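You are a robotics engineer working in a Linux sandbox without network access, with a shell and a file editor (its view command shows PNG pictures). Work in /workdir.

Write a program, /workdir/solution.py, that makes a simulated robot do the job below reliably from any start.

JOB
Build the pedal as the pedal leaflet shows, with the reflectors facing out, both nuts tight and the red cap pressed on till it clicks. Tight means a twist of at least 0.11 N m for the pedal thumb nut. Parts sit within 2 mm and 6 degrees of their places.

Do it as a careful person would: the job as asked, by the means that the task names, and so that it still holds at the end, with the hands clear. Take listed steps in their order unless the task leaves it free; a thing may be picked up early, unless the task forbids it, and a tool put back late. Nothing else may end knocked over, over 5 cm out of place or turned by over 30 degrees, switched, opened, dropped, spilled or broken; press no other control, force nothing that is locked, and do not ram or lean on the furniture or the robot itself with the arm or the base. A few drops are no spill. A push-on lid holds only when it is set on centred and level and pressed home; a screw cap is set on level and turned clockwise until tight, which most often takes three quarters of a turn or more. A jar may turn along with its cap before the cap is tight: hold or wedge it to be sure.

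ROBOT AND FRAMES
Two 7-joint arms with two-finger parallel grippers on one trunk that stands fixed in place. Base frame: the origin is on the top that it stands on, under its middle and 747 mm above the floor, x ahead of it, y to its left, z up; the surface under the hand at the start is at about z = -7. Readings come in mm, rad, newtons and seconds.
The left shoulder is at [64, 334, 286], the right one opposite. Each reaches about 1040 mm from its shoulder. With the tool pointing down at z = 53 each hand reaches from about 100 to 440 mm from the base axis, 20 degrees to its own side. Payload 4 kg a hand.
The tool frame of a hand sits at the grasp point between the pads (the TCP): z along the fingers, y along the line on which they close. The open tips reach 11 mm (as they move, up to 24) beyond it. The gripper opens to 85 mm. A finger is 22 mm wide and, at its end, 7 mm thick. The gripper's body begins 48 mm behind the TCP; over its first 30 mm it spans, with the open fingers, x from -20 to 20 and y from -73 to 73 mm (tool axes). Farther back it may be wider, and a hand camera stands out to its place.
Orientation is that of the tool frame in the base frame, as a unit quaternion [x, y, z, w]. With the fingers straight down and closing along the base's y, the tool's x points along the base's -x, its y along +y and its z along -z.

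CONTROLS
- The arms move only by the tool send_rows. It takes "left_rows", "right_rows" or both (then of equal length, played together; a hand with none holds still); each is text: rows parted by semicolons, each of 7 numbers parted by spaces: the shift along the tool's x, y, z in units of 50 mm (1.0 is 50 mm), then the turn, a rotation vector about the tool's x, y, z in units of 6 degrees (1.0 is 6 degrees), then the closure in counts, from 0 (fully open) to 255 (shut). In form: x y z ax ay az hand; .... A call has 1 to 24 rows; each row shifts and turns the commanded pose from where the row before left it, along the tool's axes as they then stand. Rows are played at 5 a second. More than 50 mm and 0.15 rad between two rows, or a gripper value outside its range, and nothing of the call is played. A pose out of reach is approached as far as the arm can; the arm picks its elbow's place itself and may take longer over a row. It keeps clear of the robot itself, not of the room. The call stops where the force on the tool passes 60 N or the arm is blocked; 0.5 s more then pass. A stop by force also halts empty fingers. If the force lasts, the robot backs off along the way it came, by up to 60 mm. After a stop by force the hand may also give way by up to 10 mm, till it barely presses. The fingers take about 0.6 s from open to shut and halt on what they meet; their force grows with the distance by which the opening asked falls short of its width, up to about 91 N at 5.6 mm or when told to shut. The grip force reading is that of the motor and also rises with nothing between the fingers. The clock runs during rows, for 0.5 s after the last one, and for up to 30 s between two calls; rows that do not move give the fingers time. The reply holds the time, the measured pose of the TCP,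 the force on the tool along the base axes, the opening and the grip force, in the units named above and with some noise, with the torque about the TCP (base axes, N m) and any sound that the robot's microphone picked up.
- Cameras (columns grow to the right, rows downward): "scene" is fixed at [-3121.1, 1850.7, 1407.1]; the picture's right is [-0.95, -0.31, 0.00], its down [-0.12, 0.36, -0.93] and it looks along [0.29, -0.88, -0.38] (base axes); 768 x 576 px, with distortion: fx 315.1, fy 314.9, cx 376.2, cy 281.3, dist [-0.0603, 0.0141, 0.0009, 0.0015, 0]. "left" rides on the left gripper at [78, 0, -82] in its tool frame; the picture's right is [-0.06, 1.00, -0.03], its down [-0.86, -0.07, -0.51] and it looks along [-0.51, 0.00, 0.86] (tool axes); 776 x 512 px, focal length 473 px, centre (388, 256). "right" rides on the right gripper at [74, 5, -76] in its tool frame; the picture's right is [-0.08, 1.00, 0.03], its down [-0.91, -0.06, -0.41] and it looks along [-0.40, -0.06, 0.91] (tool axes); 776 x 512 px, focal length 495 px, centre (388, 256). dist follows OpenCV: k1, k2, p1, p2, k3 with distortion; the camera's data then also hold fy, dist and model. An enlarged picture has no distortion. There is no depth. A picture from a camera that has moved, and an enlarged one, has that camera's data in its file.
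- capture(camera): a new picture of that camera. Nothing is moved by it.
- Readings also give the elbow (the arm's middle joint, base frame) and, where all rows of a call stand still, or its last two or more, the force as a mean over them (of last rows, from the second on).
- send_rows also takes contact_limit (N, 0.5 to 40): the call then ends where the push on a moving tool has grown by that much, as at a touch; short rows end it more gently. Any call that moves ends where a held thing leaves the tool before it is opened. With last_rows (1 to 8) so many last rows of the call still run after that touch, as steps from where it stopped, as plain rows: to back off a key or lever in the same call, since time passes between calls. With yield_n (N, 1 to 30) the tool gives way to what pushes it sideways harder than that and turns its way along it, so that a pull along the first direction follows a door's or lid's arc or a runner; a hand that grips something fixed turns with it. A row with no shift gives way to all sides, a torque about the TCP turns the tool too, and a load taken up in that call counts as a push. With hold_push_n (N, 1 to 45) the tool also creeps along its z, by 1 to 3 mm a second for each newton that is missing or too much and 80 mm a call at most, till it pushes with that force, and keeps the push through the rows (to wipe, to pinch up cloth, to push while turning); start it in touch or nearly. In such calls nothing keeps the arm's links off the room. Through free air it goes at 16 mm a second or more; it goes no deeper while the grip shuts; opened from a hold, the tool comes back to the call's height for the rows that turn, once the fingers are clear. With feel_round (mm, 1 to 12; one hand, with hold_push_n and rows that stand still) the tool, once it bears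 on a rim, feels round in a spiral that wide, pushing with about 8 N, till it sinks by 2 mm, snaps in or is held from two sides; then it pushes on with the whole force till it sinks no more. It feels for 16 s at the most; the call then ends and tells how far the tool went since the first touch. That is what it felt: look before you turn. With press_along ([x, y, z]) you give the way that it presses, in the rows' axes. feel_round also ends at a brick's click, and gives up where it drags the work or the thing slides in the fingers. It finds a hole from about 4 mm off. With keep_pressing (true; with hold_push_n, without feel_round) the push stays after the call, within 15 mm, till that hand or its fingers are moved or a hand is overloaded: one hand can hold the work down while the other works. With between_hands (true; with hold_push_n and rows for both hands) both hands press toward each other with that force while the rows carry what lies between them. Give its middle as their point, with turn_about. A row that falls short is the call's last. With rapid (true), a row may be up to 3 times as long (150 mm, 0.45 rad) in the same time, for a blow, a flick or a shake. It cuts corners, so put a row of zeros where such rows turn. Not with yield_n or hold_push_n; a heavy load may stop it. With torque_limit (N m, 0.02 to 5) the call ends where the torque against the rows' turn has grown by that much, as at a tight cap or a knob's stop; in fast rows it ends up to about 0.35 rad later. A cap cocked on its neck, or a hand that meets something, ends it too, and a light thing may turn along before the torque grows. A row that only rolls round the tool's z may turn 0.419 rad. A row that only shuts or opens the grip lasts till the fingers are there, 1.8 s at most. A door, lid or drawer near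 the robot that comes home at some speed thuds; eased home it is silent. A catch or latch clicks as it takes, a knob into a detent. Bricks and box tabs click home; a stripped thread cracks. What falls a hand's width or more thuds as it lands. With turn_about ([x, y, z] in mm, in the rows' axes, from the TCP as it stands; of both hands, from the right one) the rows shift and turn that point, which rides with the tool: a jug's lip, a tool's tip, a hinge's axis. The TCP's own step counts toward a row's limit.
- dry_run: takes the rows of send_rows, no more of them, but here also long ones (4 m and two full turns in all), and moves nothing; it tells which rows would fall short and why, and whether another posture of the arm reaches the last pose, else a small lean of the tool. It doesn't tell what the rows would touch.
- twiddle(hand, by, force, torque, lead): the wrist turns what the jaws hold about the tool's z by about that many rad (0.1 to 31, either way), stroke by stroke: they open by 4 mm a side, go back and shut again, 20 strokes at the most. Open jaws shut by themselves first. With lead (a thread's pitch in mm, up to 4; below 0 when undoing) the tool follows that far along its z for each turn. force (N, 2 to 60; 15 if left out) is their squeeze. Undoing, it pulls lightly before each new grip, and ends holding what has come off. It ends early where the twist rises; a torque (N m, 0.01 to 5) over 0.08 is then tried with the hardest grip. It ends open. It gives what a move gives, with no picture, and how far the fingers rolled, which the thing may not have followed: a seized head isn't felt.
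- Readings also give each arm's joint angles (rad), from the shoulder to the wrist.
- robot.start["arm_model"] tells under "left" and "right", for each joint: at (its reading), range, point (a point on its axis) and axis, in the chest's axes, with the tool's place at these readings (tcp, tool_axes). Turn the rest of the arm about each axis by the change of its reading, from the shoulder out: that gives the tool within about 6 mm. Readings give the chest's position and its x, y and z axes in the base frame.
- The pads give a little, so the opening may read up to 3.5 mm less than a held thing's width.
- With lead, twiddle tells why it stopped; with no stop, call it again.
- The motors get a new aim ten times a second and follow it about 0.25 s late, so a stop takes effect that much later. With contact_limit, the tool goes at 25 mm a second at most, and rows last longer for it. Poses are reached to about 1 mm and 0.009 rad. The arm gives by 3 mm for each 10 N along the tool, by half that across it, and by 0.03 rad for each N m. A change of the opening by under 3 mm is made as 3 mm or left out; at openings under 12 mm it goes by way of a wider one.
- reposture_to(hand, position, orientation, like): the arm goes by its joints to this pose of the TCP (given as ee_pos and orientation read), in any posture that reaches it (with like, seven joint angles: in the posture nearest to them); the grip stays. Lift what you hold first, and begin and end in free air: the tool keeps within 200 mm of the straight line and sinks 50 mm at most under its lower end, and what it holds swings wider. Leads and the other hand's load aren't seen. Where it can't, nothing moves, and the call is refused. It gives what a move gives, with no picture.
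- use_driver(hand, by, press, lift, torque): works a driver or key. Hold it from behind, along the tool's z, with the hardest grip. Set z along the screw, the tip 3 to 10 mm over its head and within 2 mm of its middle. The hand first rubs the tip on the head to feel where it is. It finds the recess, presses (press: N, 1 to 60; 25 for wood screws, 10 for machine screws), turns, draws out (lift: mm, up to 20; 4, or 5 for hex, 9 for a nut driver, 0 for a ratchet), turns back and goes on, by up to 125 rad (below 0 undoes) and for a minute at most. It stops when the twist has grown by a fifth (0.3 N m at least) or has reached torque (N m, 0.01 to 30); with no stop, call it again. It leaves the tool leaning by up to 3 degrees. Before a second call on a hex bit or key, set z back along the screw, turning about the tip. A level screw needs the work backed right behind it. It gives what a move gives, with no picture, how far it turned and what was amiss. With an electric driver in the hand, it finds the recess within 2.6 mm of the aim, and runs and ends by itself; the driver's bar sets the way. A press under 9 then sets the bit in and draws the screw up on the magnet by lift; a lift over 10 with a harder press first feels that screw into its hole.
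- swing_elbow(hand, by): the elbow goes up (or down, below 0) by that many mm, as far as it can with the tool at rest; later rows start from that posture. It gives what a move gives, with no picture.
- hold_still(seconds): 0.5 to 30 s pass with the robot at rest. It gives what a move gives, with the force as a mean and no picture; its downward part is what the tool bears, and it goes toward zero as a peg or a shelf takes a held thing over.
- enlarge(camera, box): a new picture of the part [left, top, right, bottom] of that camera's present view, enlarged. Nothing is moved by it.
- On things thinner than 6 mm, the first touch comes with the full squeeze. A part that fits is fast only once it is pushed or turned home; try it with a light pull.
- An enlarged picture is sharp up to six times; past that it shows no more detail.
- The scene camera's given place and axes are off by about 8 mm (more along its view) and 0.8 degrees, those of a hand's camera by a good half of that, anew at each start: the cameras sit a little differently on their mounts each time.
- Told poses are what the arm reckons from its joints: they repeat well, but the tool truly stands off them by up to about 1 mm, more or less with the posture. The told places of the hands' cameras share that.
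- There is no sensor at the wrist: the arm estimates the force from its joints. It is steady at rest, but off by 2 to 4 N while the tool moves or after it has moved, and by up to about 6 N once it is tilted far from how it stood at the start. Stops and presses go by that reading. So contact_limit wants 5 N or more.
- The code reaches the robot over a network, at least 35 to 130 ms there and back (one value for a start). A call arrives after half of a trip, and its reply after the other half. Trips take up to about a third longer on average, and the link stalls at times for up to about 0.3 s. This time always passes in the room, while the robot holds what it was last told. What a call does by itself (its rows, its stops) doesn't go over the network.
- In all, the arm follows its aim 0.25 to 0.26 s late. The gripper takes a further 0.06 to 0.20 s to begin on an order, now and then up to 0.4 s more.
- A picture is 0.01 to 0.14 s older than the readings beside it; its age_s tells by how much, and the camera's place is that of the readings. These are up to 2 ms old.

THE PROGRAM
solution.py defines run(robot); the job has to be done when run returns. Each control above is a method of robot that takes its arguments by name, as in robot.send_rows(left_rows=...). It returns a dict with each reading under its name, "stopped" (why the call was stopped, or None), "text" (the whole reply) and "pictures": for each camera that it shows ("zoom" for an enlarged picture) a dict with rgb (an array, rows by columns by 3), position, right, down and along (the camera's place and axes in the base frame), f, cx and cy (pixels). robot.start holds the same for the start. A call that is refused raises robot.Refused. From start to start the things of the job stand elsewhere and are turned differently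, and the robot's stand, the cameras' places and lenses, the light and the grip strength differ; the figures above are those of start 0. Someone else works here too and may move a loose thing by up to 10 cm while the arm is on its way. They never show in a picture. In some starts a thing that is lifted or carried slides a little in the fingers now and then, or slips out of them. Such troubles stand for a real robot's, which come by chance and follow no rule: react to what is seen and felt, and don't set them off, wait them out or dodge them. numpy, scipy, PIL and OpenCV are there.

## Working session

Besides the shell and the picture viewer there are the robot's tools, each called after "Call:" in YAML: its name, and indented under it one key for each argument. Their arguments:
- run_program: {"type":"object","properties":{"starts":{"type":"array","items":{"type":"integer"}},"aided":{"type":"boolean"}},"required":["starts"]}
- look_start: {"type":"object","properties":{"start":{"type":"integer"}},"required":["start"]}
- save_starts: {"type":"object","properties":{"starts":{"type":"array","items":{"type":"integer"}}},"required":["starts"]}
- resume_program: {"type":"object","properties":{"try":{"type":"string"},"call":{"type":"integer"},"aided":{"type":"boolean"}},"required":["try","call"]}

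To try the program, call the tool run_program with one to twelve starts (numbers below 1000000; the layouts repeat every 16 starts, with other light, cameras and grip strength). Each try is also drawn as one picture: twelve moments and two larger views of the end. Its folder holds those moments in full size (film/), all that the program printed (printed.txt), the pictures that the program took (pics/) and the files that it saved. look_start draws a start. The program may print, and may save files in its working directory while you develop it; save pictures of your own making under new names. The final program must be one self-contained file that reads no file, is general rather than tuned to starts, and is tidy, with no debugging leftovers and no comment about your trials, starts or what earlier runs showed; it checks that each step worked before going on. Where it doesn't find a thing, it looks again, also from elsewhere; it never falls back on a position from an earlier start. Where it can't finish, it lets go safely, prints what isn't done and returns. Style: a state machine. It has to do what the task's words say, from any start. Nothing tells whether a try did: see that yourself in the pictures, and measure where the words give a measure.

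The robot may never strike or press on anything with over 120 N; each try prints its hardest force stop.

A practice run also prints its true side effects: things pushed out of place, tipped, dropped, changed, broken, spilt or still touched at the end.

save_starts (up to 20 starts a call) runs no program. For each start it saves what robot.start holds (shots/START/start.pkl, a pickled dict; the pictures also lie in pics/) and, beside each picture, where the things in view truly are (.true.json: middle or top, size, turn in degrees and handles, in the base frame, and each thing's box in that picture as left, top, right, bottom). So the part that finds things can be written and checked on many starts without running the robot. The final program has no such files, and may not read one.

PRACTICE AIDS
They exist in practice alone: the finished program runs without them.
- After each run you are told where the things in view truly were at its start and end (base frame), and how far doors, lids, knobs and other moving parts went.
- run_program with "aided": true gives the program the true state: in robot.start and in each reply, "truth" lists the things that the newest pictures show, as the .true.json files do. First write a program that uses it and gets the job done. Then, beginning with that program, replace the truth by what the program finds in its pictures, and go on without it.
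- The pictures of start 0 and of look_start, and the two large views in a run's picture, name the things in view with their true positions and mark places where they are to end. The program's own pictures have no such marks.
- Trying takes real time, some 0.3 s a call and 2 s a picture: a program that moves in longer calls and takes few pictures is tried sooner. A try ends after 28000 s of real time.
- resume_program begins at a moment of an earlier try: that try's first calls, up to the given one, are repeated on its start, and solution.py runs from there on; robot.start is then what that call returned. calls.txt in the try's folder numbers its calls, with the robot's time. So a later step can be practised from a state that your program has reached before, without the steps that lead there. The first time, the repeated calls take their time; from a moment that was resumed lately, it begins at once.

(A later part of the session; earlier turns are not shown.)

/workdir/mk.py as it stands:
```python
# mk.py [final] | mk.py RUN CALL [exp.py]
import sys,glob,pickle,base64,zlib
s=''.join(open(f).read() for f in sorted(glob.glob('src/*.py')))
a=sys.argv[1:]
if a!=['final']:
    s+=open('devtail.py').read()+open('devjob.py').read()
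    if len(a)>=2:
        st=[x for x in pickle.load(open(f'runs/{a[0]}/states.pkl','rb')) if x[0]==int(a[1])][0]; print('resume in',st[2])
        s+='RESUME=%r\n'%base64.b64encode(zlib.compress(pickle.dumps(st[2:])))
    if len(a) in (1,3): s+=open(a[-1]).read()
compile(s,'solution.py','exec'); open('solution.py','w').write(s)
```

```bash
cd /workdir && cat src/g_plan.py; cat devtail.py devjob.py rep.sh
```

```text
# --------------------------------------------------------------------------- planning


class Terrain:
    """Height maps of what stands on the bench, 1 mm to the cell, with the things widened by several margins."""

    CORNER, SIZE = np.array([-340.0, -980.0]), (1200, 1960)
    SLOPE, TOP = 1.8, 280.0  # of the leaflets' stands

    def __init__(self, bench, parts):
        board, scale = bench.sized(bench.board), bench.scale
        prisms = [carry(board, layers_of(outline, [height])) for outline, height, _ in [(BOARD_OUTLINE, 0, None), *FIXTURES]]
        prisms += [np.array(layers_of(outline + column, [height])) for column in bench.columns
                   for outline, height in ((circle(50), 900), (rectangle(-56, 56, -56, 56), 0))]
        prisms += [carry(bench.sized(part.pose), corners) for part in parts for corners in part.kind.shape.corners]
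        places = level_grid(self.CORNER + 2, self.CORNER + self.SIZE, 5.0, 0.0)
        leaflets = np.minimum(self.SLOPE * bench.distance_off_table(places), self.TOP) * (places[..., 0] > 360)
        self.wall = places[(leaflets > 20) & (np.abs(places[..., 1]) < 500), 0].min(initial=540) - 10, bench.table_z
        ground = cv2.resize(np.float32(bench.table_z + leaflets), self.SIZE)
        self.maps = {margin: ground.copy() for margin in (1, 4, 7, 18)}
        for prism in sorted(prisms, key=lambda corners: corners[:, 2].max()):
            outline = cv2.convexHull(np.int32(np.rint(8 * (prism[:, :2] - self.CORNER))))
            for margin, heights in self.maps.items():
                cv2.fillConvexPoly(heights, outline, prism[:, 2].max(), shift=3)
                cv2.polylines(heights, [outline], True, prism[:, 2].max(), 2 * margin - 1, shift=3)
        self.travel_z = bench.jig[2, 3] + scale * ROD_TOP + 18

    def over(self, points, margin):
        cells = np.clip(np.rint(points[:, :2] - self.CORNER).astype(int), 0, np.array(self.SIZE) - 1)
        return np.min(points[:, 2] - self.maps[margin][cells[:, 1], cells[:, 0]])

    def headroom(self, pose, *gaps, roomy=False):
        """How far the hand could sink from a pose before it touches, or before it comes near if roomy."""
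        gaps = tuple(int(round(gap)) for gap in gaps)
        fingers, body = carry(pose, finger_points(gaps)), carry(pose, body_points(max(gaps)))
        if roomy:
            return min(self.over(fingers, 4), self.over(body, 18) - 12, self.over_wall(pose))
        return min(self.over(fingers, 1), self.over(body, 7) - 2, self.over_wall(pose))

    def over_wall(self, pose):
        """How far the wrist and forearm of a leaning hand stay over the leaflets, taken as one sloping wall."""
        x, z = carry(pose, -WRIST_BACK * Z)[::2] - self.wall
        return np.inf if pose[2, 2] < -0.97 else z - 65 - np.clip(self.SLOPE * (x + 60), 0, self.TOP)

    def aloft(self, pose, load=()):
        """The pose raised, if need be, so that the hand and the points that it holds clear the jig."""
        points = np.r_[finger_points((20,)), body_points(40), np.reshape(load, (-1, 3))]
        return raised(pose, max(0, self.travel_z - carry(pose, points)[:, 2].min()))

    def way(self, hand, goal, load=()):
        """Poses by which a hand rises and gets over a goal: straight, or else upright over the middle of the bench."""
        start, goal = self.aloft(hand.aim, load), self.aloft(goal, load)
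        passed = hand.route([start, goal], 40.0)[len(hand.route([start], 40.0)):-1]
        if all(np.isfinite(hand.strain(pose)) and self.headroom(pose, 60, roomy=True) > 0 for pose in passed):
            return [start, goal]
        stops = [frame([np.clip(x, 240, 330), y, z], tool_rotation(heading_of(pose)))
                 for pose in (start, goal) for x, y, z in [pose[:3, 3]]]
        return [start, *(self.aloft(stop, load) for stop in stops), goal]


class Errand(enum.Enum):
    """What a grasp is for, with what it costs to have to take the part again afterward."""
    SEAT = 0
    SET_DOWN = 35
    SLIDE = 60


class Grasp:
    """A way for one hand to take a part. The goal is the tool's pose where it lets go again."""

    def __init__(self, hand, pose, width, opening, purchase, cost):
        self.hand, self.pose, self.width, self.opening = hand, pose, width, opening
        self.purchase, self.cost = purchase, cost
        self.errand = self.goal = None


def pinches(part, scale):
    """Where a part can be pinched: the point, the closing direction, the width, points of contact, a cost."""
    kind, rotation = part.kind, part.pose[:3, :3]
    up = rotation.T @ Z
    if kind.period:
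        directions = [(Y, 0), (-Y, 0), (X, 5), (-X, 5)]
    elif abs(up[2]) > 0.97:
        directions = [(spin(angle * Z) @ X, 0) for angle in range(0, 360, 15)]
    else:
        directions = [(spin(roll * Z) @ unit(np.cross(up, Z)), abs(wrap(roll, 180)))
                      for roll in (0, 180, 20, -20, 160, 200)]
    if not (kind.reversible or part.upright):
        directions += [(rotation.T @ spin(angle * Z) @ X, 45) for angle in range(0, 360, 15)]
    heights = [kind.hold, kind.size[2] - kind.hold] if kind.tall else [kind.hold]
    places = [height * Z + aside * X for height in heights for aside in ((0, -28, 28) if kind is PLATE else (0,))]
    for direction, cost in directions + [(Z, 20), (-Z, 20)]:
        extent = kind.shape.points @ direction
        width, by_ends = scale * np.ptp(extent), abs(direction[2]) > 0.5
        if abs(direction @ up) > 0.6 or width > 70:
            continue
        spread = box_points((-4, -4, -4), (4, 4, 4), 2.0) * (1 - np.abs(direction) if by_ends or kind.period else Z)
        for place in [kind.middle] if by_ends else places:
            point = place + direction * ((extent.min() + extent.max()) / 2 - place @ direction)
            if (point - kind.middle) @ up > -12:
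                contact = carry(part.pose, scale * np.clip(point + spread, kind.low, kind.high))
                yield carry(part.pose, scale * point), rotation @ direction, width, contact, cost + abs(place[0])


def grasps_of(part, scale, hands, terrain):
    """All the grasps of a part that the arms reach and that touch nothing else."""
    for point, closing, width, contact, cost in pinches(part, scale):
        fingers = unit(closing * closing[2] - Z)
        upright = np.c_[np.cross(closing, fingers), closing, fingers]
        for pitch in (0, 10, -10, 20, -20, 30, -30, -38, 45, 52, 60):
            rotation = upright @ spin(pitch * Y)
            centred = frame(point + (part.kind.bite - tip_reach(width)) * rotation[:, 2], rotation)
            able = [hand for hand in hands if np.isfinite(hand.strain(centred) + hand.strain(raised(centred, 140)))]
            options = []
            for aside, spare in itertools.product((0, 4, -4), (12, 6)) if able else ():
                pose, opening = centred @ frame(aside * X), max(width + spare, 13)
                pose = raised(pose, max(0, 0.2 - terrain.headroom(pose, width, opening)))
                x, _, z = carry(inv(pose), contact).T
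                purchase = np.minimum(11 - np.abs(x), tip_reach(width) - z).max()
                if purchase > 1.8:
                    cramped = terrain.headroom(pose, opening, roomy=True) < -1
                    extra = 0.5 * abs(aside) + 12 - spare + 8 * cramped + 10 * ramp(purchase, 5, 2)
                    options.append((extra, pose, opening, purchase))
                    if extra == 0:
                        break
            if options:
                extra, pose, opening, purchase = min(options, key=lambda option: option[0])
                extra += cost + 0.25 * abs(pitch)
                for hand in able:
                    yield Grasp(hand, pose, width, opening, purchase, extra + hand.strain(pose))


def tool_for(held, middle, up, heading, place):
    """The tool pose that brings a held part's middle to a place, with a direction of the tool frame upward."""
    rotation = tool_rotation(heading) @ swing_onto(up, -Z)
    return frame(place - rotation @ carry(held, middle), rotation)


def standing_end(kind, held):
    """The direction, in the tool frame, that points up when the held part stands as it is fitted."""
    return -held[:3, 2] if kind.reversible and held[2, 2] > 0 else held[:3, 2]


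def seating(grasp, kind, held, seat, scale, terrain):
    """The cost and the tool pose with which a held part would be home in its seat; None if there is none."""
    up, middle = standing_end(kind, held), scale * kind.middle
    lean = angle_between(up, -Z)
    if lean > 33 or abs(up[1]) > 0.2 or kind.period and abs(held[1, 1]) < 0.9:
        return None
    options = []
    for heading in bearing_of(seat[:3, 0]) + np.array([0, 180]):
        pose = tool_for(held, middle, up, heading, carry(seat, middle))
        twist = wrap(bearing_of((pose @ held)[:3, 0]) - bearing_of(seat[:3, 0]), kind.period) if kind.period else 0
        pose = tool_for(held, middle, up, heading - twist, carry(seat, middle))
        short = max(0, -terrain.headroom(pose, grasp.width, grasp.width + 8))
        cost = 0.4 * lean + max(grasp.hand.strain(raised(pose, rise)) for rise in (short, 100))
        if abs(twist) < 30 and short < 40 and np.isfinite(cost):
            options.append((cost, pose))
    return min(options, key=lambda option: option[0], default=None)


def free_spots(bench, others):
    """Clear places on the board, within reach of both hands, where a part can be put down; the best first."""
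    board = bench.sized(bench.board)
    spots = carry(board, level_grid([-300.0, -50.0], [301, 71], 20, 0).reshape(-1, 3))
    things = np.concatenate([bench.points(part)[::5] for part in others]
                            + [carry(board, layers_of(outline, [0])) for outline, _, _ in FIXTURES])
    room = np.linalg.norm(spots[:, None, :2] - things[:, :2], axis=2).min(1)
    merit = np.minimum(room, 70) - 0.15 * np.linalg.norm(spots[:, :2] - [290, 0], axis=1)
    for _ in range(5):
        best = spots[merit.argmax()]
        merit[np.linalg.norm(spots - best, axis=1) < 90] = -np.inf
        yield best


def setting_down(grasp, kind, held, scale, terrain, spots):
    """The cost and the tool pose with which to put a held part down: upright, else along the board; or None."""
    points, middle = carry(held @ grow(scale), kind.shape.points), scale * kind.middle
    if kind.period:
        sides = [held[:3, 0], held[:3, 1]] if kind is BLOCK else [held[:3, 0]] if kind is REFLECTOR else []
    else:
        sides = [unit(np.cross(held[:3, 2], X if abs(held[1, 2]) > 0.7 else Y))]
    as_found = grasp.pose[2, :3]
    ways = [(standing_end(kind, held), 0), (as_found, 250)] + [(sign * side, 100) for side in sides for sign in (1, -1)]
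    options = []
    for (up, penalty), (rank, spot) in itertools.product(ways, enumerate(spots)):
        lean = angle_between(up, -Z)
        for heading in range(0, 360, 30) if lean < 65 and abs(up[1]) < 0.4 else ():
            pose = tool_for(held, middle, up, heading, spot)
            pose = raised(pose, spot[2] - carry(pose, points)[:, 2].min())
            cost = (penalty * (1 + 0.3 * abs((pose @ held)[0, 2])) + 4 * rank + 0.25 * lean
                    + grasp.hand.strain(pose) + grasp.hand.strain(raised(pose, 140)))
            if np.isfinite(cost):
                drop = max(0, -terrain.headroom(pose, grasp.width, grasp.width + 10))
                if drop < (4 if kind.tall else 9):
                    cramped = terrain.headroom(pose, grasp.width + 10, roomy=True) < -drop - 1
                    options.append((cost + drop * max(drop, 3) + 8 * cramped, raised(pose, drop)))
    return min(options, key=lambda option: option[0], default=None)


def way_out(points, terrain):
    """The shortest level shift that takes a hemmed-in part into the open; None if there is none, or no need."""
    if terrain.over(points, 18) > -3:
        return None
    for distance, angle in itertools.product(range(10, 41, 5), range(0, 360, 15)):
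        shifts = np.outer(np.arange(5, distance + 11, 5), spin(angle * Z) @ X)
        if (all(terrain.over(points + shift, 18) > -3 for shift in shifts[-3:])
                and all(abs(terrain.over(points + shift, 1)) < 3 for shift in shifts)):
            return shifts[-1]
    return None


def sliding(grasp, shift, terrain):
    """The cost and the tool pose with which a pinched part is slid by a shift; None if it can't be."""
    if shift is None:
        return None
    poses = [frame(share * shift + 2 * Z) @ grasp.pose for share in (0.25, 0.5, 0.75, 1)]
    if min(terrain.headroom(pose, grasp.width, grasp.width + 8) for pose in poses) < 0:
        return None
    return grasp.hand.strain(poses[-1]) + 30 * ramp(grasp.purchase, 6, 2), poses[-1]


def plan_grasp(part, seat, bench, hands, failed):
    """The best grasp from which a part can go to its seat, else to a place where it is easier to take; or None."""
    others = bench.pedal() + [other for other in bench.loose if other is not part]
    terrain = Terrain(bench, others)
    grasps = list(grasps_of(part, bench.scale, hands, terrain))
    for grasp in grasps:
        grasp.cost += sum(40 * ramp(np.linalg.norm(unspin(old.pose[:3, :3].T @ grasp.pose[:3, :3])), 45, 0)
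                          for old in failed if old.hand is grasp.hand)
    grasps.sort(key=lambda grasp: grasp.cost)
    spots, shift = list(free_spots(bench, others)), way_out(bench.points(part), terrain)
    best, least = None, np.inf
    for errand in Errand:
        for grasp in itertools.takewhile(lambda grasp: grasp.cost + errand.value < least, grasps):
            held = inv(grasp.pose) @ part.pose
            if errand is Errand.SEAT:
                onward = seating(grasp, part.kind, held, seat, bench.scale, terrain)
            elif errand is Errand.SET_DOWN:
                onward = setting_down(grasp, part.kind, held, bench.scale, terrain, spots)
            else:
                onward = sliding(grasp, shift, terrain)
            if onward and grasp.cost + errand.value + onward[0] < least:
                best, least = grasp, grasp.cost + errand.value + onward[0]
                best.errand, best.goal = errand, onward[1]
    return best

# ---------------- development harness
import pickle, time
np.set_printoptions(precision=2, suppress=True, linewidth=220)
LOG = open('log.txt', 'w')
def log(*a): print(*a, file=LOG, flush=True)
def short(h):
    r = h.reply
    return 'p%s F%s Tz%.2f gap%.1f sq%.0f %s' % (h.pose[:3, 3], h.force, r[h.name + '_ft_torque'][2], h.gap, h.squeeze, [l[:150] for l in r['text'].split('\n') if not l.startswith(('left_', 'right_', 'chest', 'time_s')) and 'joints allow' not in l] or '')
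def ps(P): return '%s yaw%.1f tilt%s' % (P[:3, 3], bearing_of(P[:3, 0]), np.degrees(P[:2, 2]).round(1))
class Spy:
    def __init__(s, robot):
        s.r = robot; s.start = robot.start; s.Refused = robot.Refused; s.n = 0; s.calls = 0; s.last = robot.start; s.truth = robot.start.get('truth'); s.full = open('moves.txt', 'w')
    def __getattr__(s, name):
        f = getattr(s.r, name)
        def call(**k):
            r = f(**k); s.calls += 1
            if name in ('capture', 'enlarge'):
                pic = dict(list(r['pictures'].values())[0]); pic['rgb'] = cv2.imencode('.png', pic['rgb'], [cv2.IMWRITE_PNG_COMPRESSION, 1])[1]
                d = {a: v for a, v in s.last.items() if a not in ('pictures', 'arm_model')}
                s.truth = d['truth'] = r.get('truth'); d['pic'] = pic; d['hand'] = k['camera']; d['box'] = k.get('box')
                pickle.dump(d, open('s%03d_%s.pkl' % (s.n, k['camera']), 'wb')); s.n += 1
                print(s.calls, name, 'pic', s.n - 1, file=s.full, flush=True)
            elif name == 'dry_run':
                print(s.calls, name, r['text'][:300], file=s.full, flush=True)
            else:
                s.last = r
                h = k.get('hand') or ('left' if 'left_rows' in k else 'right')
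                rows = k.get(h + '_rows', '')
                print(s.calls, 't%.0f' % r['time_s'], name[:7], h[0], rows.count(';') + 1, rows.split(' ')[-1], {a: b for a, b in k.items() if 'rows' not in a and a not in ('hand', 'position', 'orientation', 'like')} or '', r[h + '_ee_pos'], 'F', r[h + '_wrist_force'], 'g', r[h + '_finger_gap'], r[h + '_gripper_force'], 'q', np.array(r[h + '_joint angles']),
                      [l[:220] for l in r['text'].split('\n') if not l.startswith(('left_', 'right_', 'chest', 'time_s')) and 'joints allow' not in l] or '', file=s.full, flush=True)
            return r
        return call

KN={'bearing':'pedal bearing','barrel':'pedal barrel','tread block':'rubber tread block','reflector':'pedal reflector','end plate':'pedal end plate','thumb nut':'pedal thumb nut','red cap':'dust cap','jig':'pedal spindle in its jig'}
def instrument(robot):
    import traceback
    def tr(b, p):
        c = carry(b.sized(p.pose), p.kind.centre if p.kind is not JIG else [0, 0, 18.55]); T = [t for t in robot.truth or [] if t['name'] == KN[p.kind.name]]
        if not T: return ''
        t = min(T, key=lambda t: np.linalg.norm(t['centre'] - c)); return ' | err%s yaw%d tilt%d' % ((c - t['centre']).round(1), t['yaw'], t['tilt'])
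    def ds(b, p): return '%s m%.2f %s%s' % (p.kind.name, p.merit, ps(p.pose), tr(b, p))
    def wrapm(cls, name, fmt):
        f = getattr(cls, name)
        def g(s, *a, **k):
            t = time.process_time(); r = f(s, *a, **k); log('   ', name, '#%d' % (robot.n - 1), '%.1fs' % (time.process_time() - t), fmt(s, r, *a)); return r
        g.__name__ = name; setattr(cls, name, g)
    ref = Bench.refine; fit0 = fit
    def fit1(*a): r = fit0(*a); SZ.append(r[0][-1]); return r
    SZ = []; globals()['fit'] = fit1
    def refine(s, *a, **k): s.last = ref(s, *a, **k); return s.last
    Bench.refine = refine
    wrapm(Bench, 'confirm', lambda s, r, v, p: ds(s, r) + ' moved%s' % (r.pose[:3, 3] - p.pose[:3, 3]).round(1))
    wrapm(Bench, 'study', lambda s, r, *a: ds(s, r))
    wrapm(Bench, 'follow_jig', lambda s, r, *a: ds(s, s.last) + ' sz%.3f' % SZ[-1])
    wrapm(Bench, 'find_jig', lambda s, r, *a: ps(s.jig))
    wrapm(Bench, 'follow_block', lambda s, r, *a: 'm%.2f ' % s.last.merit + ps(inv(s.jig) @ s.last.pose) + tr(s, s.last))
    wrapm(Bench, 'find_on_jig', lambda s, r, v, st: '%s m%.2f ' % (st.title, r.merit) + ps(inv(s.seat(st)) @ r.pose) + tr(s, r))
    wrapm(Bench, 'find_in_hand', lambda s, r, v, k, h: '%s m%.2f d%s r%s' % (k.name, r.merit, carry(r.pose, k.middle) - carry(h, k.middle), unspin(r.pose[:3, :3] @ h[:3, :3].T)) + tr(s, Part(k, v.tool @ r.pose)) + ' sz%.3f' % SZ[-2])
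    wrapm(Bench, 'take_stock', lambda s, r, *a: 'scale %.3f board %s\n' % (s.scale, ps(s.board)) + '\n'.join('        %s m%.2f %s' % (p.kind.name, p.merit, ps(p.pose)) for p in s.loose))
    G = globals(); pg, fb = plan_grasp, fit_camera_to_bench
    def plan(*a):
        g = pg(*a)
        if g is None: return None
        log('    plan', g.hand.name, g.pose[:3, 3], 'head%.0f pitch%.0f w%.1f open%.0f cost%.0f' % (heading_of(g.pose), np.degrees(np.arcsin(g.pose[2, 0])), g.width, g.opening, g.cost), {'SEAT': 'seat', 'SET_DOWN': 'STAGE', 'SLIDE': 'STAGE-SLIDE'}[g.errand.name], 'pur%.1f' % g.purchase); return g
    def fitb(fv, v, *a):
        r = fb(fv, v, *a); log('    cal', v[0].hand.name, v[0].hand.correction[:3, 3], '->', r[0][:3, 3], unspin(r[0][:3, :3]), 'board', ps(r[1]), 'jig', ps(r[2]), 's%.4f' % r[3]); return r
    G['plan_grasp'], G['fit_camera_to_bench'] = plan, fitb
    pr = print
    def prn(*a, **k):
        if 'file' not in k: log('  >>', *a)
        pr(*a, **k)
    G['print'] = prn
    at = Job.attempt
    def attempt(s, action):
        log(action.__name__.upper(), s.steps[0].title if s.steps else '', 'call', robot.calls, 't%.0f' % robot.last['time_s']); pr('#', action.__name__.upper(), file=robot.full)
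        save_state(s, action.__name__, robot)
        return at(s, action)
    Job.attempt = attempt
KINDS = {k.name: k for k in (BEARING, BARREL, BLOCK, REFLECTOR, PLATE, NUT, CAP, JIG)}
def freeze(o, job, memo):
    if isinstance(o, Kind): return ('@kind', o.name)
    if isinstance(o, Step): return ('@step', LEAFLET.index(o))
    if isinstance(o, State): return ('@state', o.name)
    if isinstance(o, Errand): return ('@errand', o.name)
    if isinstance(o, Spy): return ('@robot',)
    if isinstance(o, (Part, Bench, Grasp, Hand)):
        if id(o) in memo: return ('@ref', id(o))
        memo.add(id(o)); return ('@obj', id(o), type(o).__name__, [(k, freeze(v, job, memo)) for k, v in vars(o).items() if k not in ('reply', 'last')])
    if isinstance(o, list): return [freeze(v, job, memo) for v in o]
    if isinstance(o, dict): return ('@dict', [(freeze(k, job, memo), freeze(v, job, memo)) for k, v in o.items()])
    return o
def thaw(o, robot, memo):
    if isinstance(o, list): return [thaw(v, robot, memo) for v in o]
    if isinstance(o, tuple) and o and isinstance(o[0], str) and o[0][0] == '@':
        t = o[0][1:]
        if t == 'obj':
            r = memo[o[1]] = object.__new__(globals()[o[2]])
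            for k, v in o[3]: setattr(r, k, thaw(v, robot, memo))
            if o[2] == 'Hand': r.picture_size = np.array([776., 512.])
            return r
        if t == 'errand': return Errand[o[1]]
        if t == 'dict': return {thaw(k, robot, memo): thaw(v, robot, memo) for k, v in o[1]}
        return robot if t == 'robot' else memo[o[1]] if t == 'ref' else KINDS[o[1]] if t == 'kind' else LEAFLET[o[1]] if t == 'step' else State[o[1]]
    return o
STATES = []
def save_state(job, name, robot):
    STATES.append((robot.calls, robot.n, name, freeze(vars(job), job, set())))
    pickle.dump(STATES, open('states.pkl', 'wb'))
RESUME = None
def run(robot):
    import traceback
    robot = Spy(robot); instrument(robot)
    try:
        if RESUME:
            import base64, zlib
            name, st = pickle.loads(zlib.decompress(base64.b64decode(RESUME)))
            job = object.__new__(Job); vars(job).update(thaw(st, robot, {}))
            for h in job.hands: h.read(robot.start); vars(h).setdefault('barred', [])
            if 'experiment' in globals(): name = experiment(job, robot)
            if name: job.run(State[name.upper()])
        else:
            Job(robot).run()
    except Exception:
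        log(traceback.format_exc()); raise
# rep.sh PREFIX: anomalies of all runs with that prefix
cd /workdir; R=$(ls runs | grep "^$1")
python3 lg.py $R | grep -v "^[a-z ]* t[0-9]*: \(SURVE@0 \)\?PICK@[0-9]* CARRY@[0-9]* INSER@[0-9]* \(PRESS@[0-9]* \|TIGHT@[0-9]* \)\?CHECK@[0-9]*$" | grep -v '^ *$\|TEST DROP\|WITHD\|is built' | cut -c1-170
for r in $R; do grep -H "leant on\|thud\|crack" runs/$r/moves.txt | sed -E "s/runs\///; s/\/moves.txt//; s/send_ro //; s/F \[[^]]*\]//; s/'head pan[^']*'//; s/'hardest[^']*'//" | cut -c1-210 | head -4; done
```

```bash
cd /workdir && python3 mk.py && df -h /workdir | tail -1 && du -sh runs && awk 'length>120{print FILENAME": "FNR": "length}' src/*.py
```

```text
/dev/vda        252G  7.3G   74G   9% /
5.9G	runs
src/f_bench.py: 251: 122
src/g_plan.py: 14: 125
src/h_job.py: 152: 123
src/h_job.py: 259: 121
src/h_job.py: 364: 123
```

Call:
run_program:
  starts: [96,97,98,99,100,101,102,103,104,105,106,107]

```text
start 96: the program ran to its end; ended at 1462 s after 669 calls; force stops 0; side effects: none; picture: runs/039_start96/film.png
truly, at the start (base frame, mm): pedal reflector middle [274.0, 165.0, 36.0], turned 103.0 degrees; pedal end plate middle [345.0, -324.0, 18.0], turned -96.0 degrees; pedal thumb nut middle [390.0, -350.0, 12.0], turned 82.0 degrees; pedal board middle [260.0, -101.0, 7.0], turned -85.0 degrees; pedal spindle in its jig middle [206.0, -106.0, 64.0], turned -85.0 degrees; cassette leaflet middle [552.0, 156.0, 117.0], turned -85.0 degrees; pedal leaflet middle [570.0, -291.0, 117.0], turned -88.0 degrees
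truly, at the end (base frame, mm): pedal bearing middle [206.0, -106.0, 105.0], turned 166.0 degrees; pedal bearing middle [206.0, -106.0, 49.0], turned -104.0 degrees; rubber tread block middle [203.0, -76.0, 77.0], turned 95.0 degrees; pedal reflector middle [210.0, -144.0, 76.0], turned 95.0 degrees; rubber tread block middle [209.0, -135.0, 77.0], turned -85.0 degrees; pedal reflector middle [203.0, -67.0, 76.0], turned 95.0 degrees; pedal end plate middle [207.0, -107.0, 110.0], turned -85.0 degrees; pedal thumb nut middle [297.0, 10.0, 14.0], turned 152.0 degrees; dust cap middle [169.0, -206.0, 12.0], turned 16.0 degrees
The lower bearing is home.
The barrel is home.
The upper bearing is home.
The first tread block is home.
The second tread block is home.
The first reflector is home.
check: the second reflector stands 2.8 mm high
check: the second reflector stands 2.0 mm high
check: the second reflector stands 2.5 mm high
pick: there is no room to take the reflector
The second reflector is home.
The end plate is home.
The first thumb nut is home.
pick: the left arm can't follow the planned way
pick: the fingers closed to 14.3 mm, not on the thumb nut
pick: the left arm fell short of its aim
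pick: the left arm can't follow the planned way
pick: the right arm can't follow the planned way
pick: the right arm can't follow the planned way
pick: the fingers closed to 14.0 mm, not on the thumb nut
Not done: second thumb nut, red cap

start 97: the program ran to its end; ended at 973 s after 371 calls; force stops 0; side effects: none; picture: runs/039_start97/film.png
truly, at the start (base frame, mm): pedal end plate middle [341.0, -272.0, 21.0], turned 99.0 degrees; pedal thumb nut middle [418.0, -186.0, 4.0], turned 86.0 degrees; cassette leaflet middle [569.0, 182.0, 124.0], turned -87.0 degrees; pedal leaflet middle [559.0, -255.0, 124.0], turned -87.0 degrees; pedal board middle [268.0, -63.0, 10.0], turned -87.0 degrees; pedal spindle in its jig middle [216.0, -66.0, 64.0], turned -87.0 degrees; bicycle bell middle [759.0, -33.0, 46.0], turned -18.0 degrees
truly, at the end (base frame, mm): pedal bearing middle [216.0, -66.0, 50.0], turned -112.0 degrees; pedal bearing middle [217.0, -66.0, 103.0], turned -97.0 degrees; pedal barrel middle [216.0, -66.0, 76.0], turned -14.0 degrees; rubber tread block middle [215.0, -38.0, 76.0], turned 96.0 degrees; pedal reflector middle [219.0, -103.0, 76.0], turned 95.0 degrees; rubber tread block middle [218.0, -94.0, 76.0], turned -86.0 degrees; pedal reflector middle [215.0, -30.0, 76.0], turned 97.0 degrees; pedal end plate middle [217.0, -66.0, 108.0], turned 93.0 degrees; pedal thumb nut middle [215.0, -40.0, 116.0], turned -141.0 degrees; pedal thumb nut middle [218.0, -92.0, 116.0], turned -13.0 degrees; dust cap middle [217.0, -66.0, 116.0], turned 71.0 degrees
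The lower bearing is home.
The barrel is home.
check: the upper bearing stands 1.9 mm high
The upper bearing is home.
The first tread block is home.
The second tread block is home.
The first reflector is home.
The second reflector is home.
The end plate is home.
The first thumb nut is home.
The second thumb nut is home.
The red cap is home.
The pedal is built.

start 98: the program ran to its end; ended at 491 s after 326 calls; force stops 0; side effects: none; picture: runs/039_start98/film.png
truly, at the start (base frame, mm): cassette leaflet middle [609.0, 312.0, 123.0], turned -90.0 degrees; pedal leaflet middle [615.0, -170.0, 123.0], turned -90.0 degrees; pedal board middle [294.0, 84.0, 5.0], turned -90.0 degrees; pedal spindle in its jig middle [243.0, 84.0, 58.0], turned -90.0 degrees; bicycle bell middle [819.0, 210.0, 39.0], turned 18.0 degrees
truly, at the end (base frame, mm): pedal bearing middle [243.0, 84.0, 44.0], turned -131.0 degrees; pedal bearing middle [243.0, 84.0, 97.0], turned 87.0 degrees; pedal barrel middle [243.0, 84.0, 70.0], turned 21.0 degrees; rubber tread block middle [243.0, 55.0, 70.0], turned -89.0 degrees; pedal reflector middle [243.0, 47.0, 70.0], turned -88.0 degrees; rubber tread block middle [243.0, 112.0, 70.0], turned 89.0 degrees; pedal reflector middle [244.0, 121.0, 70.0], turned 89.0 degrees; pedal end plate middle [345.0, -131.0, 15.0], turned -95.0 degrees; pedal thumb nut middle [242.0, -19.0, 9.0], turned 21.0 degrees; pedal thumb nut middle [290.0, -79.0, 9.0], turned 111.0 degrees; dust cap middle [302.0, -317.0, -2.0], turned 59.0 degrees
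The lower bearing is home.
The barrel is home.
The upper bearing is home.
The first tread block is home.
The second tread block is home.
The first reflector is home.
The second reflector is home.
pick: there is no room to take the end plate
pick: there is no room to take the end plate
pick: there is no room to take the end plate
pick: there is no room to take the end plate
pick: there is no room to take the end plate
pick: there is no room to take the end plate
pick: there is no room to take the end plate
pick: there is no room to take the end plate
pick: there is no room to take the end plate
pick: there is no room to take the end plate
pick: there is no room to take the end plate
pick: there is no room to take the end plate
pick: there is no room to take the end plate
pick: there is no room to take the end plate
pick: there is no room to take the end plate
Not done: end plate, first thumb nut, second thumb nut, red cap

start 99: the program ran to its end; ended at 907 s after 340 calls; force stops 0; side effects: none; picture: runs/039_start99/film.png
truly, at the start (base frame, mm): rubber tread block middle [218.0, 182.0, 41.0], turned -139.0 degrees; pedal end plate middle [352.0, -229.0, 23.0], turned 112.0 degrees; pedal leaflet middle [546.0, -244.0, 123.0], turned -77.0 degrees; pedal board middle [268.0, -12.0, 11.0], turned -84.0 degrees; cassette leaflet middle [556.0, 249.0, 123.0], turned -84.0 degrees; pedal spindle in its jig middle [213.0, -18.0, 69.0], turned -84.0 degrees
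truly, at the end (base frame, mm): pedal bearing middle [213.0, -18.0, 110.0], turned 31.0 degrees; pedal bearing middle [213.0, -18.0, 53.0], turned -64.0 degrees; pedal barrel middle [213.0, -18.0, 82.0], turned -3.0 degrees; rubber tread block middle [210.0, 12.0, 82.0], turned 98.0 degrees; pedal reflector middle [209.0, 21.0, 81.0], turned 98.0 degrees; rubber tread block middle [216.0, -48.0, 82.0], turned -85.0 degrees; pedal reflector middle [217.0, -57.0, 81.0], turned 95.0 degrees; pedal end plate middle [213.0, -18.0, 115.0], turned 96.0 degrees; pedal thumb nut middle [211.0, 10.0, 124.0], turned -156.0 degrees; pedal thumb nut middle [216.0, -46.0, 124.0], turned 28.0 degrees; dust cap middle [213.0, -18.0, 124.0], turned -54.0 degrees
The lower bearing is home.
The barrel is home.
The upper bearing is home.
The first tread block is home.
The second tread block is home.
The first reflector is home.
The second reflector is home.
The end plate is home.
The first thumb nut is home.
The second thumb nut is home.
The red cap is home.
The pedal is built.

start 100: the program ran to its end; ended at 1162 s after 399 calls; force stops 0; side effects: none; picture: runs/039_start100/film.png
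truly, at the start (base frame, mm): pedal barrel middle [349.0, -406.0, 36.0], turned -65.0 degrees; rubber tread block middle [185.0, 114.0, 36.0], turned -176.0 degrees; pedal reflector middle [303.0, 101.0, 35.0], turned 85.0 degrees; pedal end plate middle [313.0, -293.0, 18.0], turned 87.0 degrees; pedal thumb nut middle [263.0, -237.0, 11.0], turned 95.0 degrees; dust cap middle [319.0, -371.0, 11.0], turned -45.0 degrees; pedal board middle [263.0, -69.0, 7.0], turned -93.0 degrees; pedal spindle in its jig middle [209.0, -66.0, 63.0], turned -93.0 degrees; pedal leaflet middle [538.0, -325.0, 123.0], turned -88.0 degrees; cassette leaflet middle [586.0, 147.0, 123.0], turned -93.0 degrees
truly, at the end (base frame, mm): pedal bearing middle [209.0, -66.0, 48.0], turned -119.0 degrees; pedal bearing middle [210.0, -66.0, 103.0], turned 19.0 degrees; pedal barrel middle [209.0, -66.0, 75.0], turned 36.0 degrees; rubber tread block middle [208.0, -95.0, 75.0], turned -93.0 degrees; pedal reflector middle [207.0, -104.0, 74.0], turned -93.0 degrees; rubber tread block middle [211.0, -37.0, 75.0], turned 85.0 degrees; pedal reflector middle [212.0, -28.0, 74.0], turned 85.0 degrees; pedal end plate middle [210.0, -66.0, 108.0], turned 87.0 degrees; pedal thumb nut middle [211.0, -39.0, 116.0], turned 32.0 degrees; pedal thumb nut middle [208.0, -93.0, 116.0], turned -27.0 degrees; dust cap middle [209.0, -66.0, 117.0], turned 56.0 degrees
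The lower bearing is home.
The barrel is home.
The upper bearing is home.
The first tread block is home.
The second tread block is home.
The first reflector is home.
The second reflector is home.
The end plate is home.
The first thumb nut is home.
The second thumb nut is home.
The red cap is home.
The pedal is built.

start 101: the program ran to its end; ended at 976 s after 339 calls; force stops 0; side effects: none; picture: runs/039_start101/film.png
truly, at the start (base frame, mm): rubber tread block middle [380.0, 219.0, 34.0], turned 57.0 degrees; pedal leaflet middle [505.0, -293.0, 128.0], turned -92.0 degrees; cassette leaflet middle [598.0, 221.0, 128.0], turned -93.0 degrees; pedal board middle [272.0, 8.0, 6.0], turned -93.0 degrees; pedal spindle in its jig middle [221.0, 11.0, 60.0], turned -93.0 degrees
truly, at the end (base frame, mm): pedal bearing middle [221.0, 11.0, 99.0], turned 65.0 degrees; pedal bearing middle [221.0, 11.0, 46.0], turned 75.0 degrees; pedal barrel middle [221.0, 11.0, 73.0], turned 103.0 degrees; rubber tread block middle [219.0, -17.0, 73.0], turned -94.0 degrees; pedal reflector middle [219.0, -25.0, 72.0], turned 86.0 degrees; rubber tread block middle [222.0, 40.0, 73.0], turned 88.0 degrees; pedal reflector middle [223.0, 48.0, 72.0], turned 89.0 degrees; pedal end plate middle [221.0, 11.0, 104.0], turned 86.0 degrees; pedal thumb nut middle [223.0, 37.0, 112.0], turned -16.0 degrees; pedal thumb nut middle [219.0, -15.0, 112.0], turned 163.0 degrees; dust cap middle [221.0, 11.0, 113.0], turned 87.0 degrees
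The lower bearing is home.
The barrel is home.
The upper bearing is home.
The first tread block is home.
The second tread block is home.
The first reflector is home.
The second reflector is home.
The end plate is home.
The first thumb nut is home.
The second thumb nut is home.
The red cap is home.
The pedal is built.

start 102: the program ran to its end; ended at 1006 s after 387 calls; force stops 1, the hardest at 60 N; side effects: none; picture: runs/039_start102/film.png
truly, at the start (base frame, mm): rubber tread block middle [456.0, 158.0, 25.0], turned -167.0 degrees; pedal reflector middle [363.0, 262.0, 36.0], turned 83.0 degrees; pedal reflector middle [333.0, 178.0, 36.0], turned 72.0 degrees; pedal end plate middle [338.0, -238.0, 19.0], turned 76.0 degrees; pedal thumb nut middle [410.0, -213.0, 1.0], turned 60.0 degrees; pedal leaflet middle [545.0, -294.0, 133.0], turned -97.0 degrees; cassette leaflet middle [646.0, 187.0, 133.0], turned -97.0 degrees; pedal board middle [308.0, -6.0, 8.0], turned -97.0 degrees; pedal spindle in its jig middle [255.0, 0.0, 64.0], turned -97.0 degrees
truly, at the end (base frame, mm): pedal bearing middle [255.0, 0.0, 104.0], turned -131.0 degrees; pedal bearing middle [255.0, -1.0, 49.0], turned -108.0 degrees; pedal barrel middle [255.0, -1.0, 77.0], turned 59.0 degrees; rubber tread block middle [259.0, 29.0, 77.0], turned 83.0 degrees; pedal reflector middle [260.0, 37.0, 76.0], turned 83.0 degrees; rubber tread block middle [252.0, -29.0, 77.0], turned -97.0 degrees; pedal reflector middle [251.0, -38.0, 76.0], turned 81.0 degrees; pedal end plate middle [255.0, -1.0, 109.0], turned 84.0 degrees; pedal thumb nut middle [252.0, -27.0, 117.0], turned -27.0 degrees; pedal thumb nut middle [258.0, 27.0, 117.0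], turned 6.0 degrees; dust cap middle [255.0, 0.0, 118.0], turned 41.0 degrees
The lower bearing is home.
The barrel is home.
check: the upper bearing stands 2.6 mm high
The upper bearing is home.
The first tread block is home.
The second tread block is home.
check: the first reflector stands 1.6 mm high
The first reflector is home.
The second reflector is home.
The end plate is home.
The first thumb nut is home.
pick: the thumb nut is no longer under the fingers
The second thumb nut is home.
The red cap is home.
The pedal is built.

start 103: the program ran to its end; ended at 894 s after 335 calls; force stops 0; side effects: none; picture: runs/039_start103/film.png
truly, at the start (base frame, mm): pedal barrel middle [235.0, -81.0, 39.0], turned -139.0 degrees; rubber tread block middle [277.0, 414.0, 39.0], turned -136.0 degrees; pedal reflector middle [324.0, 465.0, 38.0], turned 87.0 degrees; rubber tread block middle [208.0, 386.0, 39.0], turned 40.0 degrees; pedal reflector middle [309.0, 404.0, 38.0], turned 69.0 degrees; pedal end plate middle [339.0, -17.0, 22.0], turned 96.0 degrees; pedal leaflet middle [535.0, -153.0, 125.0], turned -101.0 degrees; pedal board middle [287.0, 203.0, 11.0], turned -93.0 degrees; pedal spindle in its jig middle [235.0, 205.0, 65.0], turned -93.0 degrees; cassette leaflet middle [612.0, 417.0, 125.0], turned -93.0 degrees
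truly, at the end (base frame, mm): pedal bearing middle [235.0, 206.0, 104.0], turned 99.0 degrees; pedal bearing middle [235.0, 206.0, 51.0], turned 112.0 degrees; pedal barrel middle [235.0, 207.0, 78.0], turned -112.0 degrees; rubber tread block middle [237.0, 234.0, 78.0], turned 91.0 degrees; pedal reflector middle [237.0, 243.0, 77.0], turned -90.0 degrees; rubber tread block middle [234.0, 178.0, 78.0], turned -92.0 degrees; pedal end plate middle [236.0, 206.0, 109.0], turned 86.0 degrees; pedal thumb nut middle [234.0, 180.0, 117.0], turned 3.0 degrees; pedal thumb nut middle [237.0, 232.0, 117.0], turned 75.0 degrees; dust cap middle [235.0, 206.0, 118.0], turned -57.0 degrees
The lower bearing is home.
The barrel is home.
The upper bearing is home.
The first tread block is home.
The second tread block is home.
The first reflector is home.
The second reflector is home.
The end plate is home.
The first thumb nut is home.
The second thumb nut is home.
The red cap is home.
The pedal is built.

start 104: the program ran to its end; ended at 1057 s after 368 calls; force stops 0; side effects: none; picture: runs/039_start104/film.png
truly, at the start (base frame, mm): rubber tread block middle [323.0, 113.0, 35.0], turned 78.0 degrees; pedal end plate middle [306.0, -276.0, 18.0], turned -108.0 degrees; cassette leaflet middle [583.0, 153.0, 123.0], turned -92.0 degrees; pedal leaflet middle [515.0, -352.0, 123.0], turned -83.0 degrees; pedal board middle [260.0, -64.0, 7.0], turned -92.0 degrees; pedal spindle in its jig middle [209.0, -62.0, 61.0], turned -92.0 degrees
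truly, at the end (base frame, mm): pedal bearing middle [209.0, -62.0, 47.0], turned 114.0 degrees; pedal bearing middle [209.0, -62.0, 100.0], turned 63.0 degrees; pedal barrel middle [209.0, -62.0, 73.0], turned -130.0 degrees; rubber tread block middle [211.0, -34.0, 73.0], turned 88.0 degrees; pedal reflector middle [208.0, -99.0, 72.0], turned 89.0 degrees; rubber tread block middle [208.0, -90.0, 73.0], turned -92.0 degrees; pedal reflector middle [212.0, -26.0, 72.0], turned 88.0 degrees; pedal end plate middle [245.0, -68.0, 25.0], turned -101.0 degrees; pedal thumb nut middle [208.0, -88.0, 110.0], turned -170.0 degrees; pedal thumb nut middle [271.0, -239.0, 12.0], turned 176.0 degrees; dust cap middle [156.0, -179.0, 12.0], turned -124.0 degrees
The lower bearing is home.
The barrel is home.
The upper bearing is home.
The first tread block is home.
The second tread block is home.
The first reflector is home.
The second reflector is home.
carry: the left arm was stopped on its way: stopped in row 8 (left hand): the held thing left the tool; the commanded pose is now the measured one
The end plate is home.
check: the first thumb nut stands -1.3 mm high
check: the first thumb nut stands -1.7 mm high
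check: the first thumb nut stands -1.6 mm high
tighten: the fingers met something beside the nut
check: the first thumb nut stands -1.6 mm high
check: the first thumb nut stands -1.7 mm high
Not done: first thumb nut, second thumb nut, red cap

start 105: the program ran to its end; ended at 1063 s after 425 calls; force stops 0; side effects: none; picture: runs/039_start105/film.png
truly, at the start (base frame, mm): rubber tread block middle [113.0, 93.0, 25.0], turned -111.0 degrees; pedal leaflet middle [515.0, -321.0, 130.0], turned -97.0 degrees; cassette leaflet middle [586.0, 136.0, 130.0], turned -95.0 degrees; pedal board middle [253.0, -66.0, 7.0], turned -95.0 degrees
truly, at the end (base frame, mm): pedal bearing middle [202.0, -61.0, 48.0], turned -126.0 degrees; pedal bearing middle [202.0, -61.0, 103.0], turned -27.0 degrees; pedal barrel middle [202.0, -61.0, 75.0], turned 12.0 degrees; rubber tread block middle [204.0, -33.0, 75.0], turned 85.0 degrees; pedal reflector middle [205.0, -24.0, 74.0], turned -95.0 degrees; rubber tread block middle [199.0, -90.0, 75.0], turned -94.0 degrees; pedal reflector middle [199.0, -98.0, 74.0], turned 86.0 degrees; pedal end plate middle [202.0, -62.0, 107.0], turned -95.0 degrees; pedal thumb nut middle [204.0, -35.0, 115.0], turned 117.0 degrees; pedal thumb nut middle [199.0, -88.0, 115.0], turned -38.0 degrees; dust cap middle [202.0, -61.0, 116.0], turned -140.0 degrees
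The lower bearing is home.
The barrel is home.
The upper bearing is home.
The first tread block is home.
The second tread block is home.
The first reflector is home.
pick: the reflector slipped out as it was lifted
The second reflector is home.
The end plate is home.
The first thumb nut is home.
pick: the thumb nut slipped out as it was lifted
The second thumb nut is home.
The red cap is home.
The pedal is built.

start 106: the program ran to its end; ended at 1226 s after 512 calls; force stops 0; side effects: none; picture: runs/039_start106/film.png
truly, at the start (base frame, mm): pedal thumb nut middle [438.0, -80.0, -2.0], turned 160.0 degrees; pedal leaflet middle [572.0, -254.0, 114.0], turned -94.0 degrees; cassette leaflet middle [595.0, 245.0, 114.0], turned -90.0 degrees; pedal board middle [280.0, 17.0, 4.0], turned -90.0 degrees; pedal spindle in its jig middle [226.0, 17.0, 62.0], turned -90.0 degrees
truly, at the end (base frame, mm): pedal bearing middle [226.0, 17.0, 104.0], turned 68.0 degrees; pedal bearing middle [226.0, 17.0, 47.0], turned -159.0 degrees; pedal barrel middle [226.0, 17.0, 75.0], turned 179.0 degrees; rubber tread block middle [226.0, 47.0, 75.0], turned 90.0 degrees; pedal reflector middle [225.0, -22.0, 74.0], turned 90.0 degrees; rubber tread block middle [226.0, -13.0, 75.0], turned -90.0 degrees; pedal end plate middle [226.0, 17.0, 109.0], turned 89.0 degrees; pedal thumb nut middle [226.0, 44.0, 117.0], turned -13.0 degrees; pedal thumb nut middle [226.0, -11.0, 117.0], turned 158.0 degrees; dust cap middle [226.0, 16.0, 118.0], turned -5.0 degrees
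pick: the bearing slipped out as it was lifted
The lower bearing is home.
carry: the right arm was stopped on its way: stopped in row 12 (right hand): the held thing left the tool; the commanded pose is now the measured one
check: the barrel is not on the jig
The barrel is home.
The upper bearing is home.
The first tread block is home.
The second tread block is home.
The first reflector is home.
check: the second reflector stands 1.8 mm high
The second reflector is home.
pick: the end plate slipped out as it was lifted
The end plate is home.
The first thumb nut is home.
The second thumb nut is home.
pick: the red cap slipped out as it was lifted
The red cap is home.
The pedal is built.

start 107: the program ran to its end; ended at 916 s after 350 calls; force stops 0; side effects: none; picture: runs/039_start107/film.png
truly, at the start (base frame, mm): pedal end plate middle [320.0, -151.0, 15.0], turned 90.0 degrees; cassette leaflet middle [588.0, 284.0, 119.0], turned -92.0 degrees; pedal leaflet middle [531.0, -237.0, 119.0], turned -96.0 degrees; bicycle bell middle [806.0, 196.0, 38.0], turned 38.0 degrees; pedal board middle [268.0, 63.0, 4.0], turned -92.0 degrees; pedal spindle in its jig middle [216.0, 64.0, 58.0], turned -92.0 degrees
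truly, at the end (base frame, mm): pedal bearing middle [215.0, 64.0, 98.0], turned -125.0 degrees; pedal bearing middle [216.0, 64.0, 44.0], turned -120.0 degrees; pedal barrel middle [216.0, 64.0, 71.0], turned 0.0 degrees; rubber tread block middle [217.0, 93.0, 71.0], turned 88.0 degrees; pedal reflector middle [217.0, 101.0, 70.0], turned 88.0 degrees; rubber tread block middle [214.0, 36.0, 71.0], turned -92.0 degrees; pedal reflector middle [214.0, 27.0, 70.0], turned 88.0 degrees; pedal end plate middle [215.0, 64.0, 103.0], turned 88.0 degrees; pedal thumb nut middle [216.0, 91.0, 111.0], turned 32.0 degrees; pedal thumb nut middle [215.0, 38.0, 111.0], turned -70.0 degrees; dust cap middle [216.0, 64.0, 111.0], turned -63.0 degrees
The lower bearing is home.
The barrel is home.
The upper bearing is home.
The first tread block is home.
The second tread block is home.
The first reflector is home.
The second reflector is home.
The end plate is home.
The first thumb nut is home.
The second thumb nut is home.
The red cap is home.
The pedal is built.
```

```bash
cd /workdir && sh rep.sh 039 | head -70; echo; grep -n -A12 "^PICK end plate" runs/039_start104/log.txt | cut -c1-200 | head -30
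```

```text
== 039_start100
second thumb nut t785: INSPE@284
       study #57 1.8s thumb nut m0.72 [ 129.97 -202.21 2.03] yaw-79.5 tilt[-56.3 -10.4]
   PICK@291
       plan left [ 121.87 -203.71 21.13] head10 pitch0 w17.8 open30 cost2 STAGE pur5.0
   SET_D@299 INSPE@307
       study #62 1.8s thumb nut m0.80 [315.74 18.69 13.44] yaw-179.8 tilt[-0.2 57.3]
   PICK@314
       plan right [315.65 38.69 28.55] head90 pitch-38 w17.8 open30 cost10 STAGE pur7.3
   SET_D@326 PICK@335 CARRY@343 INSER@346 TIGHT@354 CHECK@368
== 039_start101
== 039_start102
barrel t137: PICK@78
       plan left [ 169.26 -364.95 59.22] head30 pitch-20 w24.2 open36 cost11 seat pur10.3
   CARRY@88 INSER@91 PRESS@108 CHECK@115
       find_on_jig #31 0.1s upper bearing m0.38 [-0.09 -0.36 2.62] yaw-0.0 tilt[0.2 0.2]
       >> check: the upper bearing stands 2.6 mm high
   SQUAR@143 PRESS@150 CHECK@157
       >> check: the first reflector stands 1.6 mm high
   PRESS@227 CHECK@232
second thumb nut t695: PICK@305
       >> pick: the thumb nut is no longer under the fingers
   RECOV@310 INSPE@312
       study #61 1.7s thumb nut m0.79 [ 412.11 -281.91 -5.49] yaw0.0 tilt[0. 0.]
   PICK@323 CARRY@336 INSER@339 TIGHT@343 CHECK@354
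== 039_start103
first tread block t191: PICK@131
       plan left [210.56 388.57 72.1 ] head40 pitch-20 w18.8 open31 cost6 seat pur10.5
   CARRY@142 INSER@145 CHECK@153
first thumb nut t367: PICK@239
       plan right [142.15 292.35 22.99] head15 pitch-20 w17.3 open29 cost26 seat pur8.5
   CARRY@251 INSER@254 TIGHT@258 CHECK@272
== 039_start104
barrel t136: PICK@80
       plan right [ 153.63 -379.15 67.69] head-30 pitch-30 w23.1 open35 cost12 seat pur10.1
   CARRY@92 INSER@95 PRESS@102 CHECK@109
end plate t361: PICK@222 CARRY@235
       >> carry: the left arm was stopped on its way: stopped in row 8 (left hand): the held thing left the tool; the commanded pose is now the measured one
   RECOV@237 CHECK@238
       find_on_jig #50 0.1s end plate m0.36 [ 0.53 -0.21 -1.38] yaw-0.1 tilt[0. 0.4]
       >> check: the first thumb nut stands -1.3 mm high
   TIGHT@278 CHECK@298
       >> check: the first thumb nut stands -1.7 mm high
   TIGHT@301 CHECK@321
       >> check: the first thumb nut stands -1.6 mm high
   TIGHT@324
       >> tighten: the fingers met something beside the nut
   RECOV@336 CHECK@338
       >> check: the first thumb nut stands -1.6 mm high
   TIGHT@341 CHECK@361
       >> check: the first thumb nut stands -1.7 mm high
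       >> Not done: first thumb nut, second thumb nut, red cap
== 039_start105
first reflector t314: PICK@181
       confirm #40 0.0s reflector m0.34 [285.87 137.3 5.25] yaw99.3 tilt[-0. 0.] moved[ 0.5 0.2 -0. ]
   INSPE@184
       study #42 0.6s reflector m0.81 [285.95 137.02 5.49] yaw97.5 tilt[-0. 0.]
   PICK@191
       confirm #43 0.0s reflector m0.35 [285.49 137.12 5.46] yaw99.1 tilt[-0. 0.] moved[-0.5 0.1 -0. ]
   CARRY@199 INSER@202 CHECK@207
second reflector t356: PICK@210
       >> pick: the reflector slipped out as it was lifted
   RECOV@219 INSPE@220
       study #50 0.7s reflector m0.89 [250.46 255. 7.25] yaw155.2 tilt[ 48.4 -30.6]
   PICK@227
       plan right [256.75 251.02 29.86] head148 pitch0 w11.3 open23 cost7 STAGE-SLIDE pur3.3
   SLIDE@234 INSPE@239
       study #54 0.6s reflector m0.85 [264.29 268.64 7.24] yaw-47.5 tilt[ 48.3 -30.8]
   PICK@246
       plan right [314.54 236.6 30.86] head147 pitch30 w11.3 open23 cost17 STAGE pur3.0

108:PICK end plate call 222 t361
109-    plan left [ 304.98 -280.29   39.92] head-108 pitch-0 w22.3 open34 cost10 seat pur3.7
110-    confirm #48 0.0s end plate m0.74 [ 306.77 -275.99   16.94] yaw72.4 tilt[0. 0.] moved[ 0.6  0.5 -0. ]
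111-CARRY end plate call 235 t384
112-  >> carry: the left arm was stopped on its way: stopped in row 8 (left hand): the held thing left the tool; the commanded pose is now the measured one
113-RECOVER end plate call 237 t387
114-CHECK end plate call 238 t388
115-    follow_jig #50 0.0s jig m0.53 [209.43 -61.83  43.84] yaw-92.3 tilt[0. 0.] sz0.000
116-    find_on_jig #50 0.1s end plate m0.36 [ 0.53 -0.21 -1.38] yaw-0.1 tilt[0.  0.4]
117-  >> The end plate is home.
118-CHOOSE first thumb nut call 241 t390
119-PICK first thumb nut call 241 t390
120-    plan left [ 228.33 -375.83   31.75] head-75 pitch10 w17.1 open29 cost7 seat pur8.7
```

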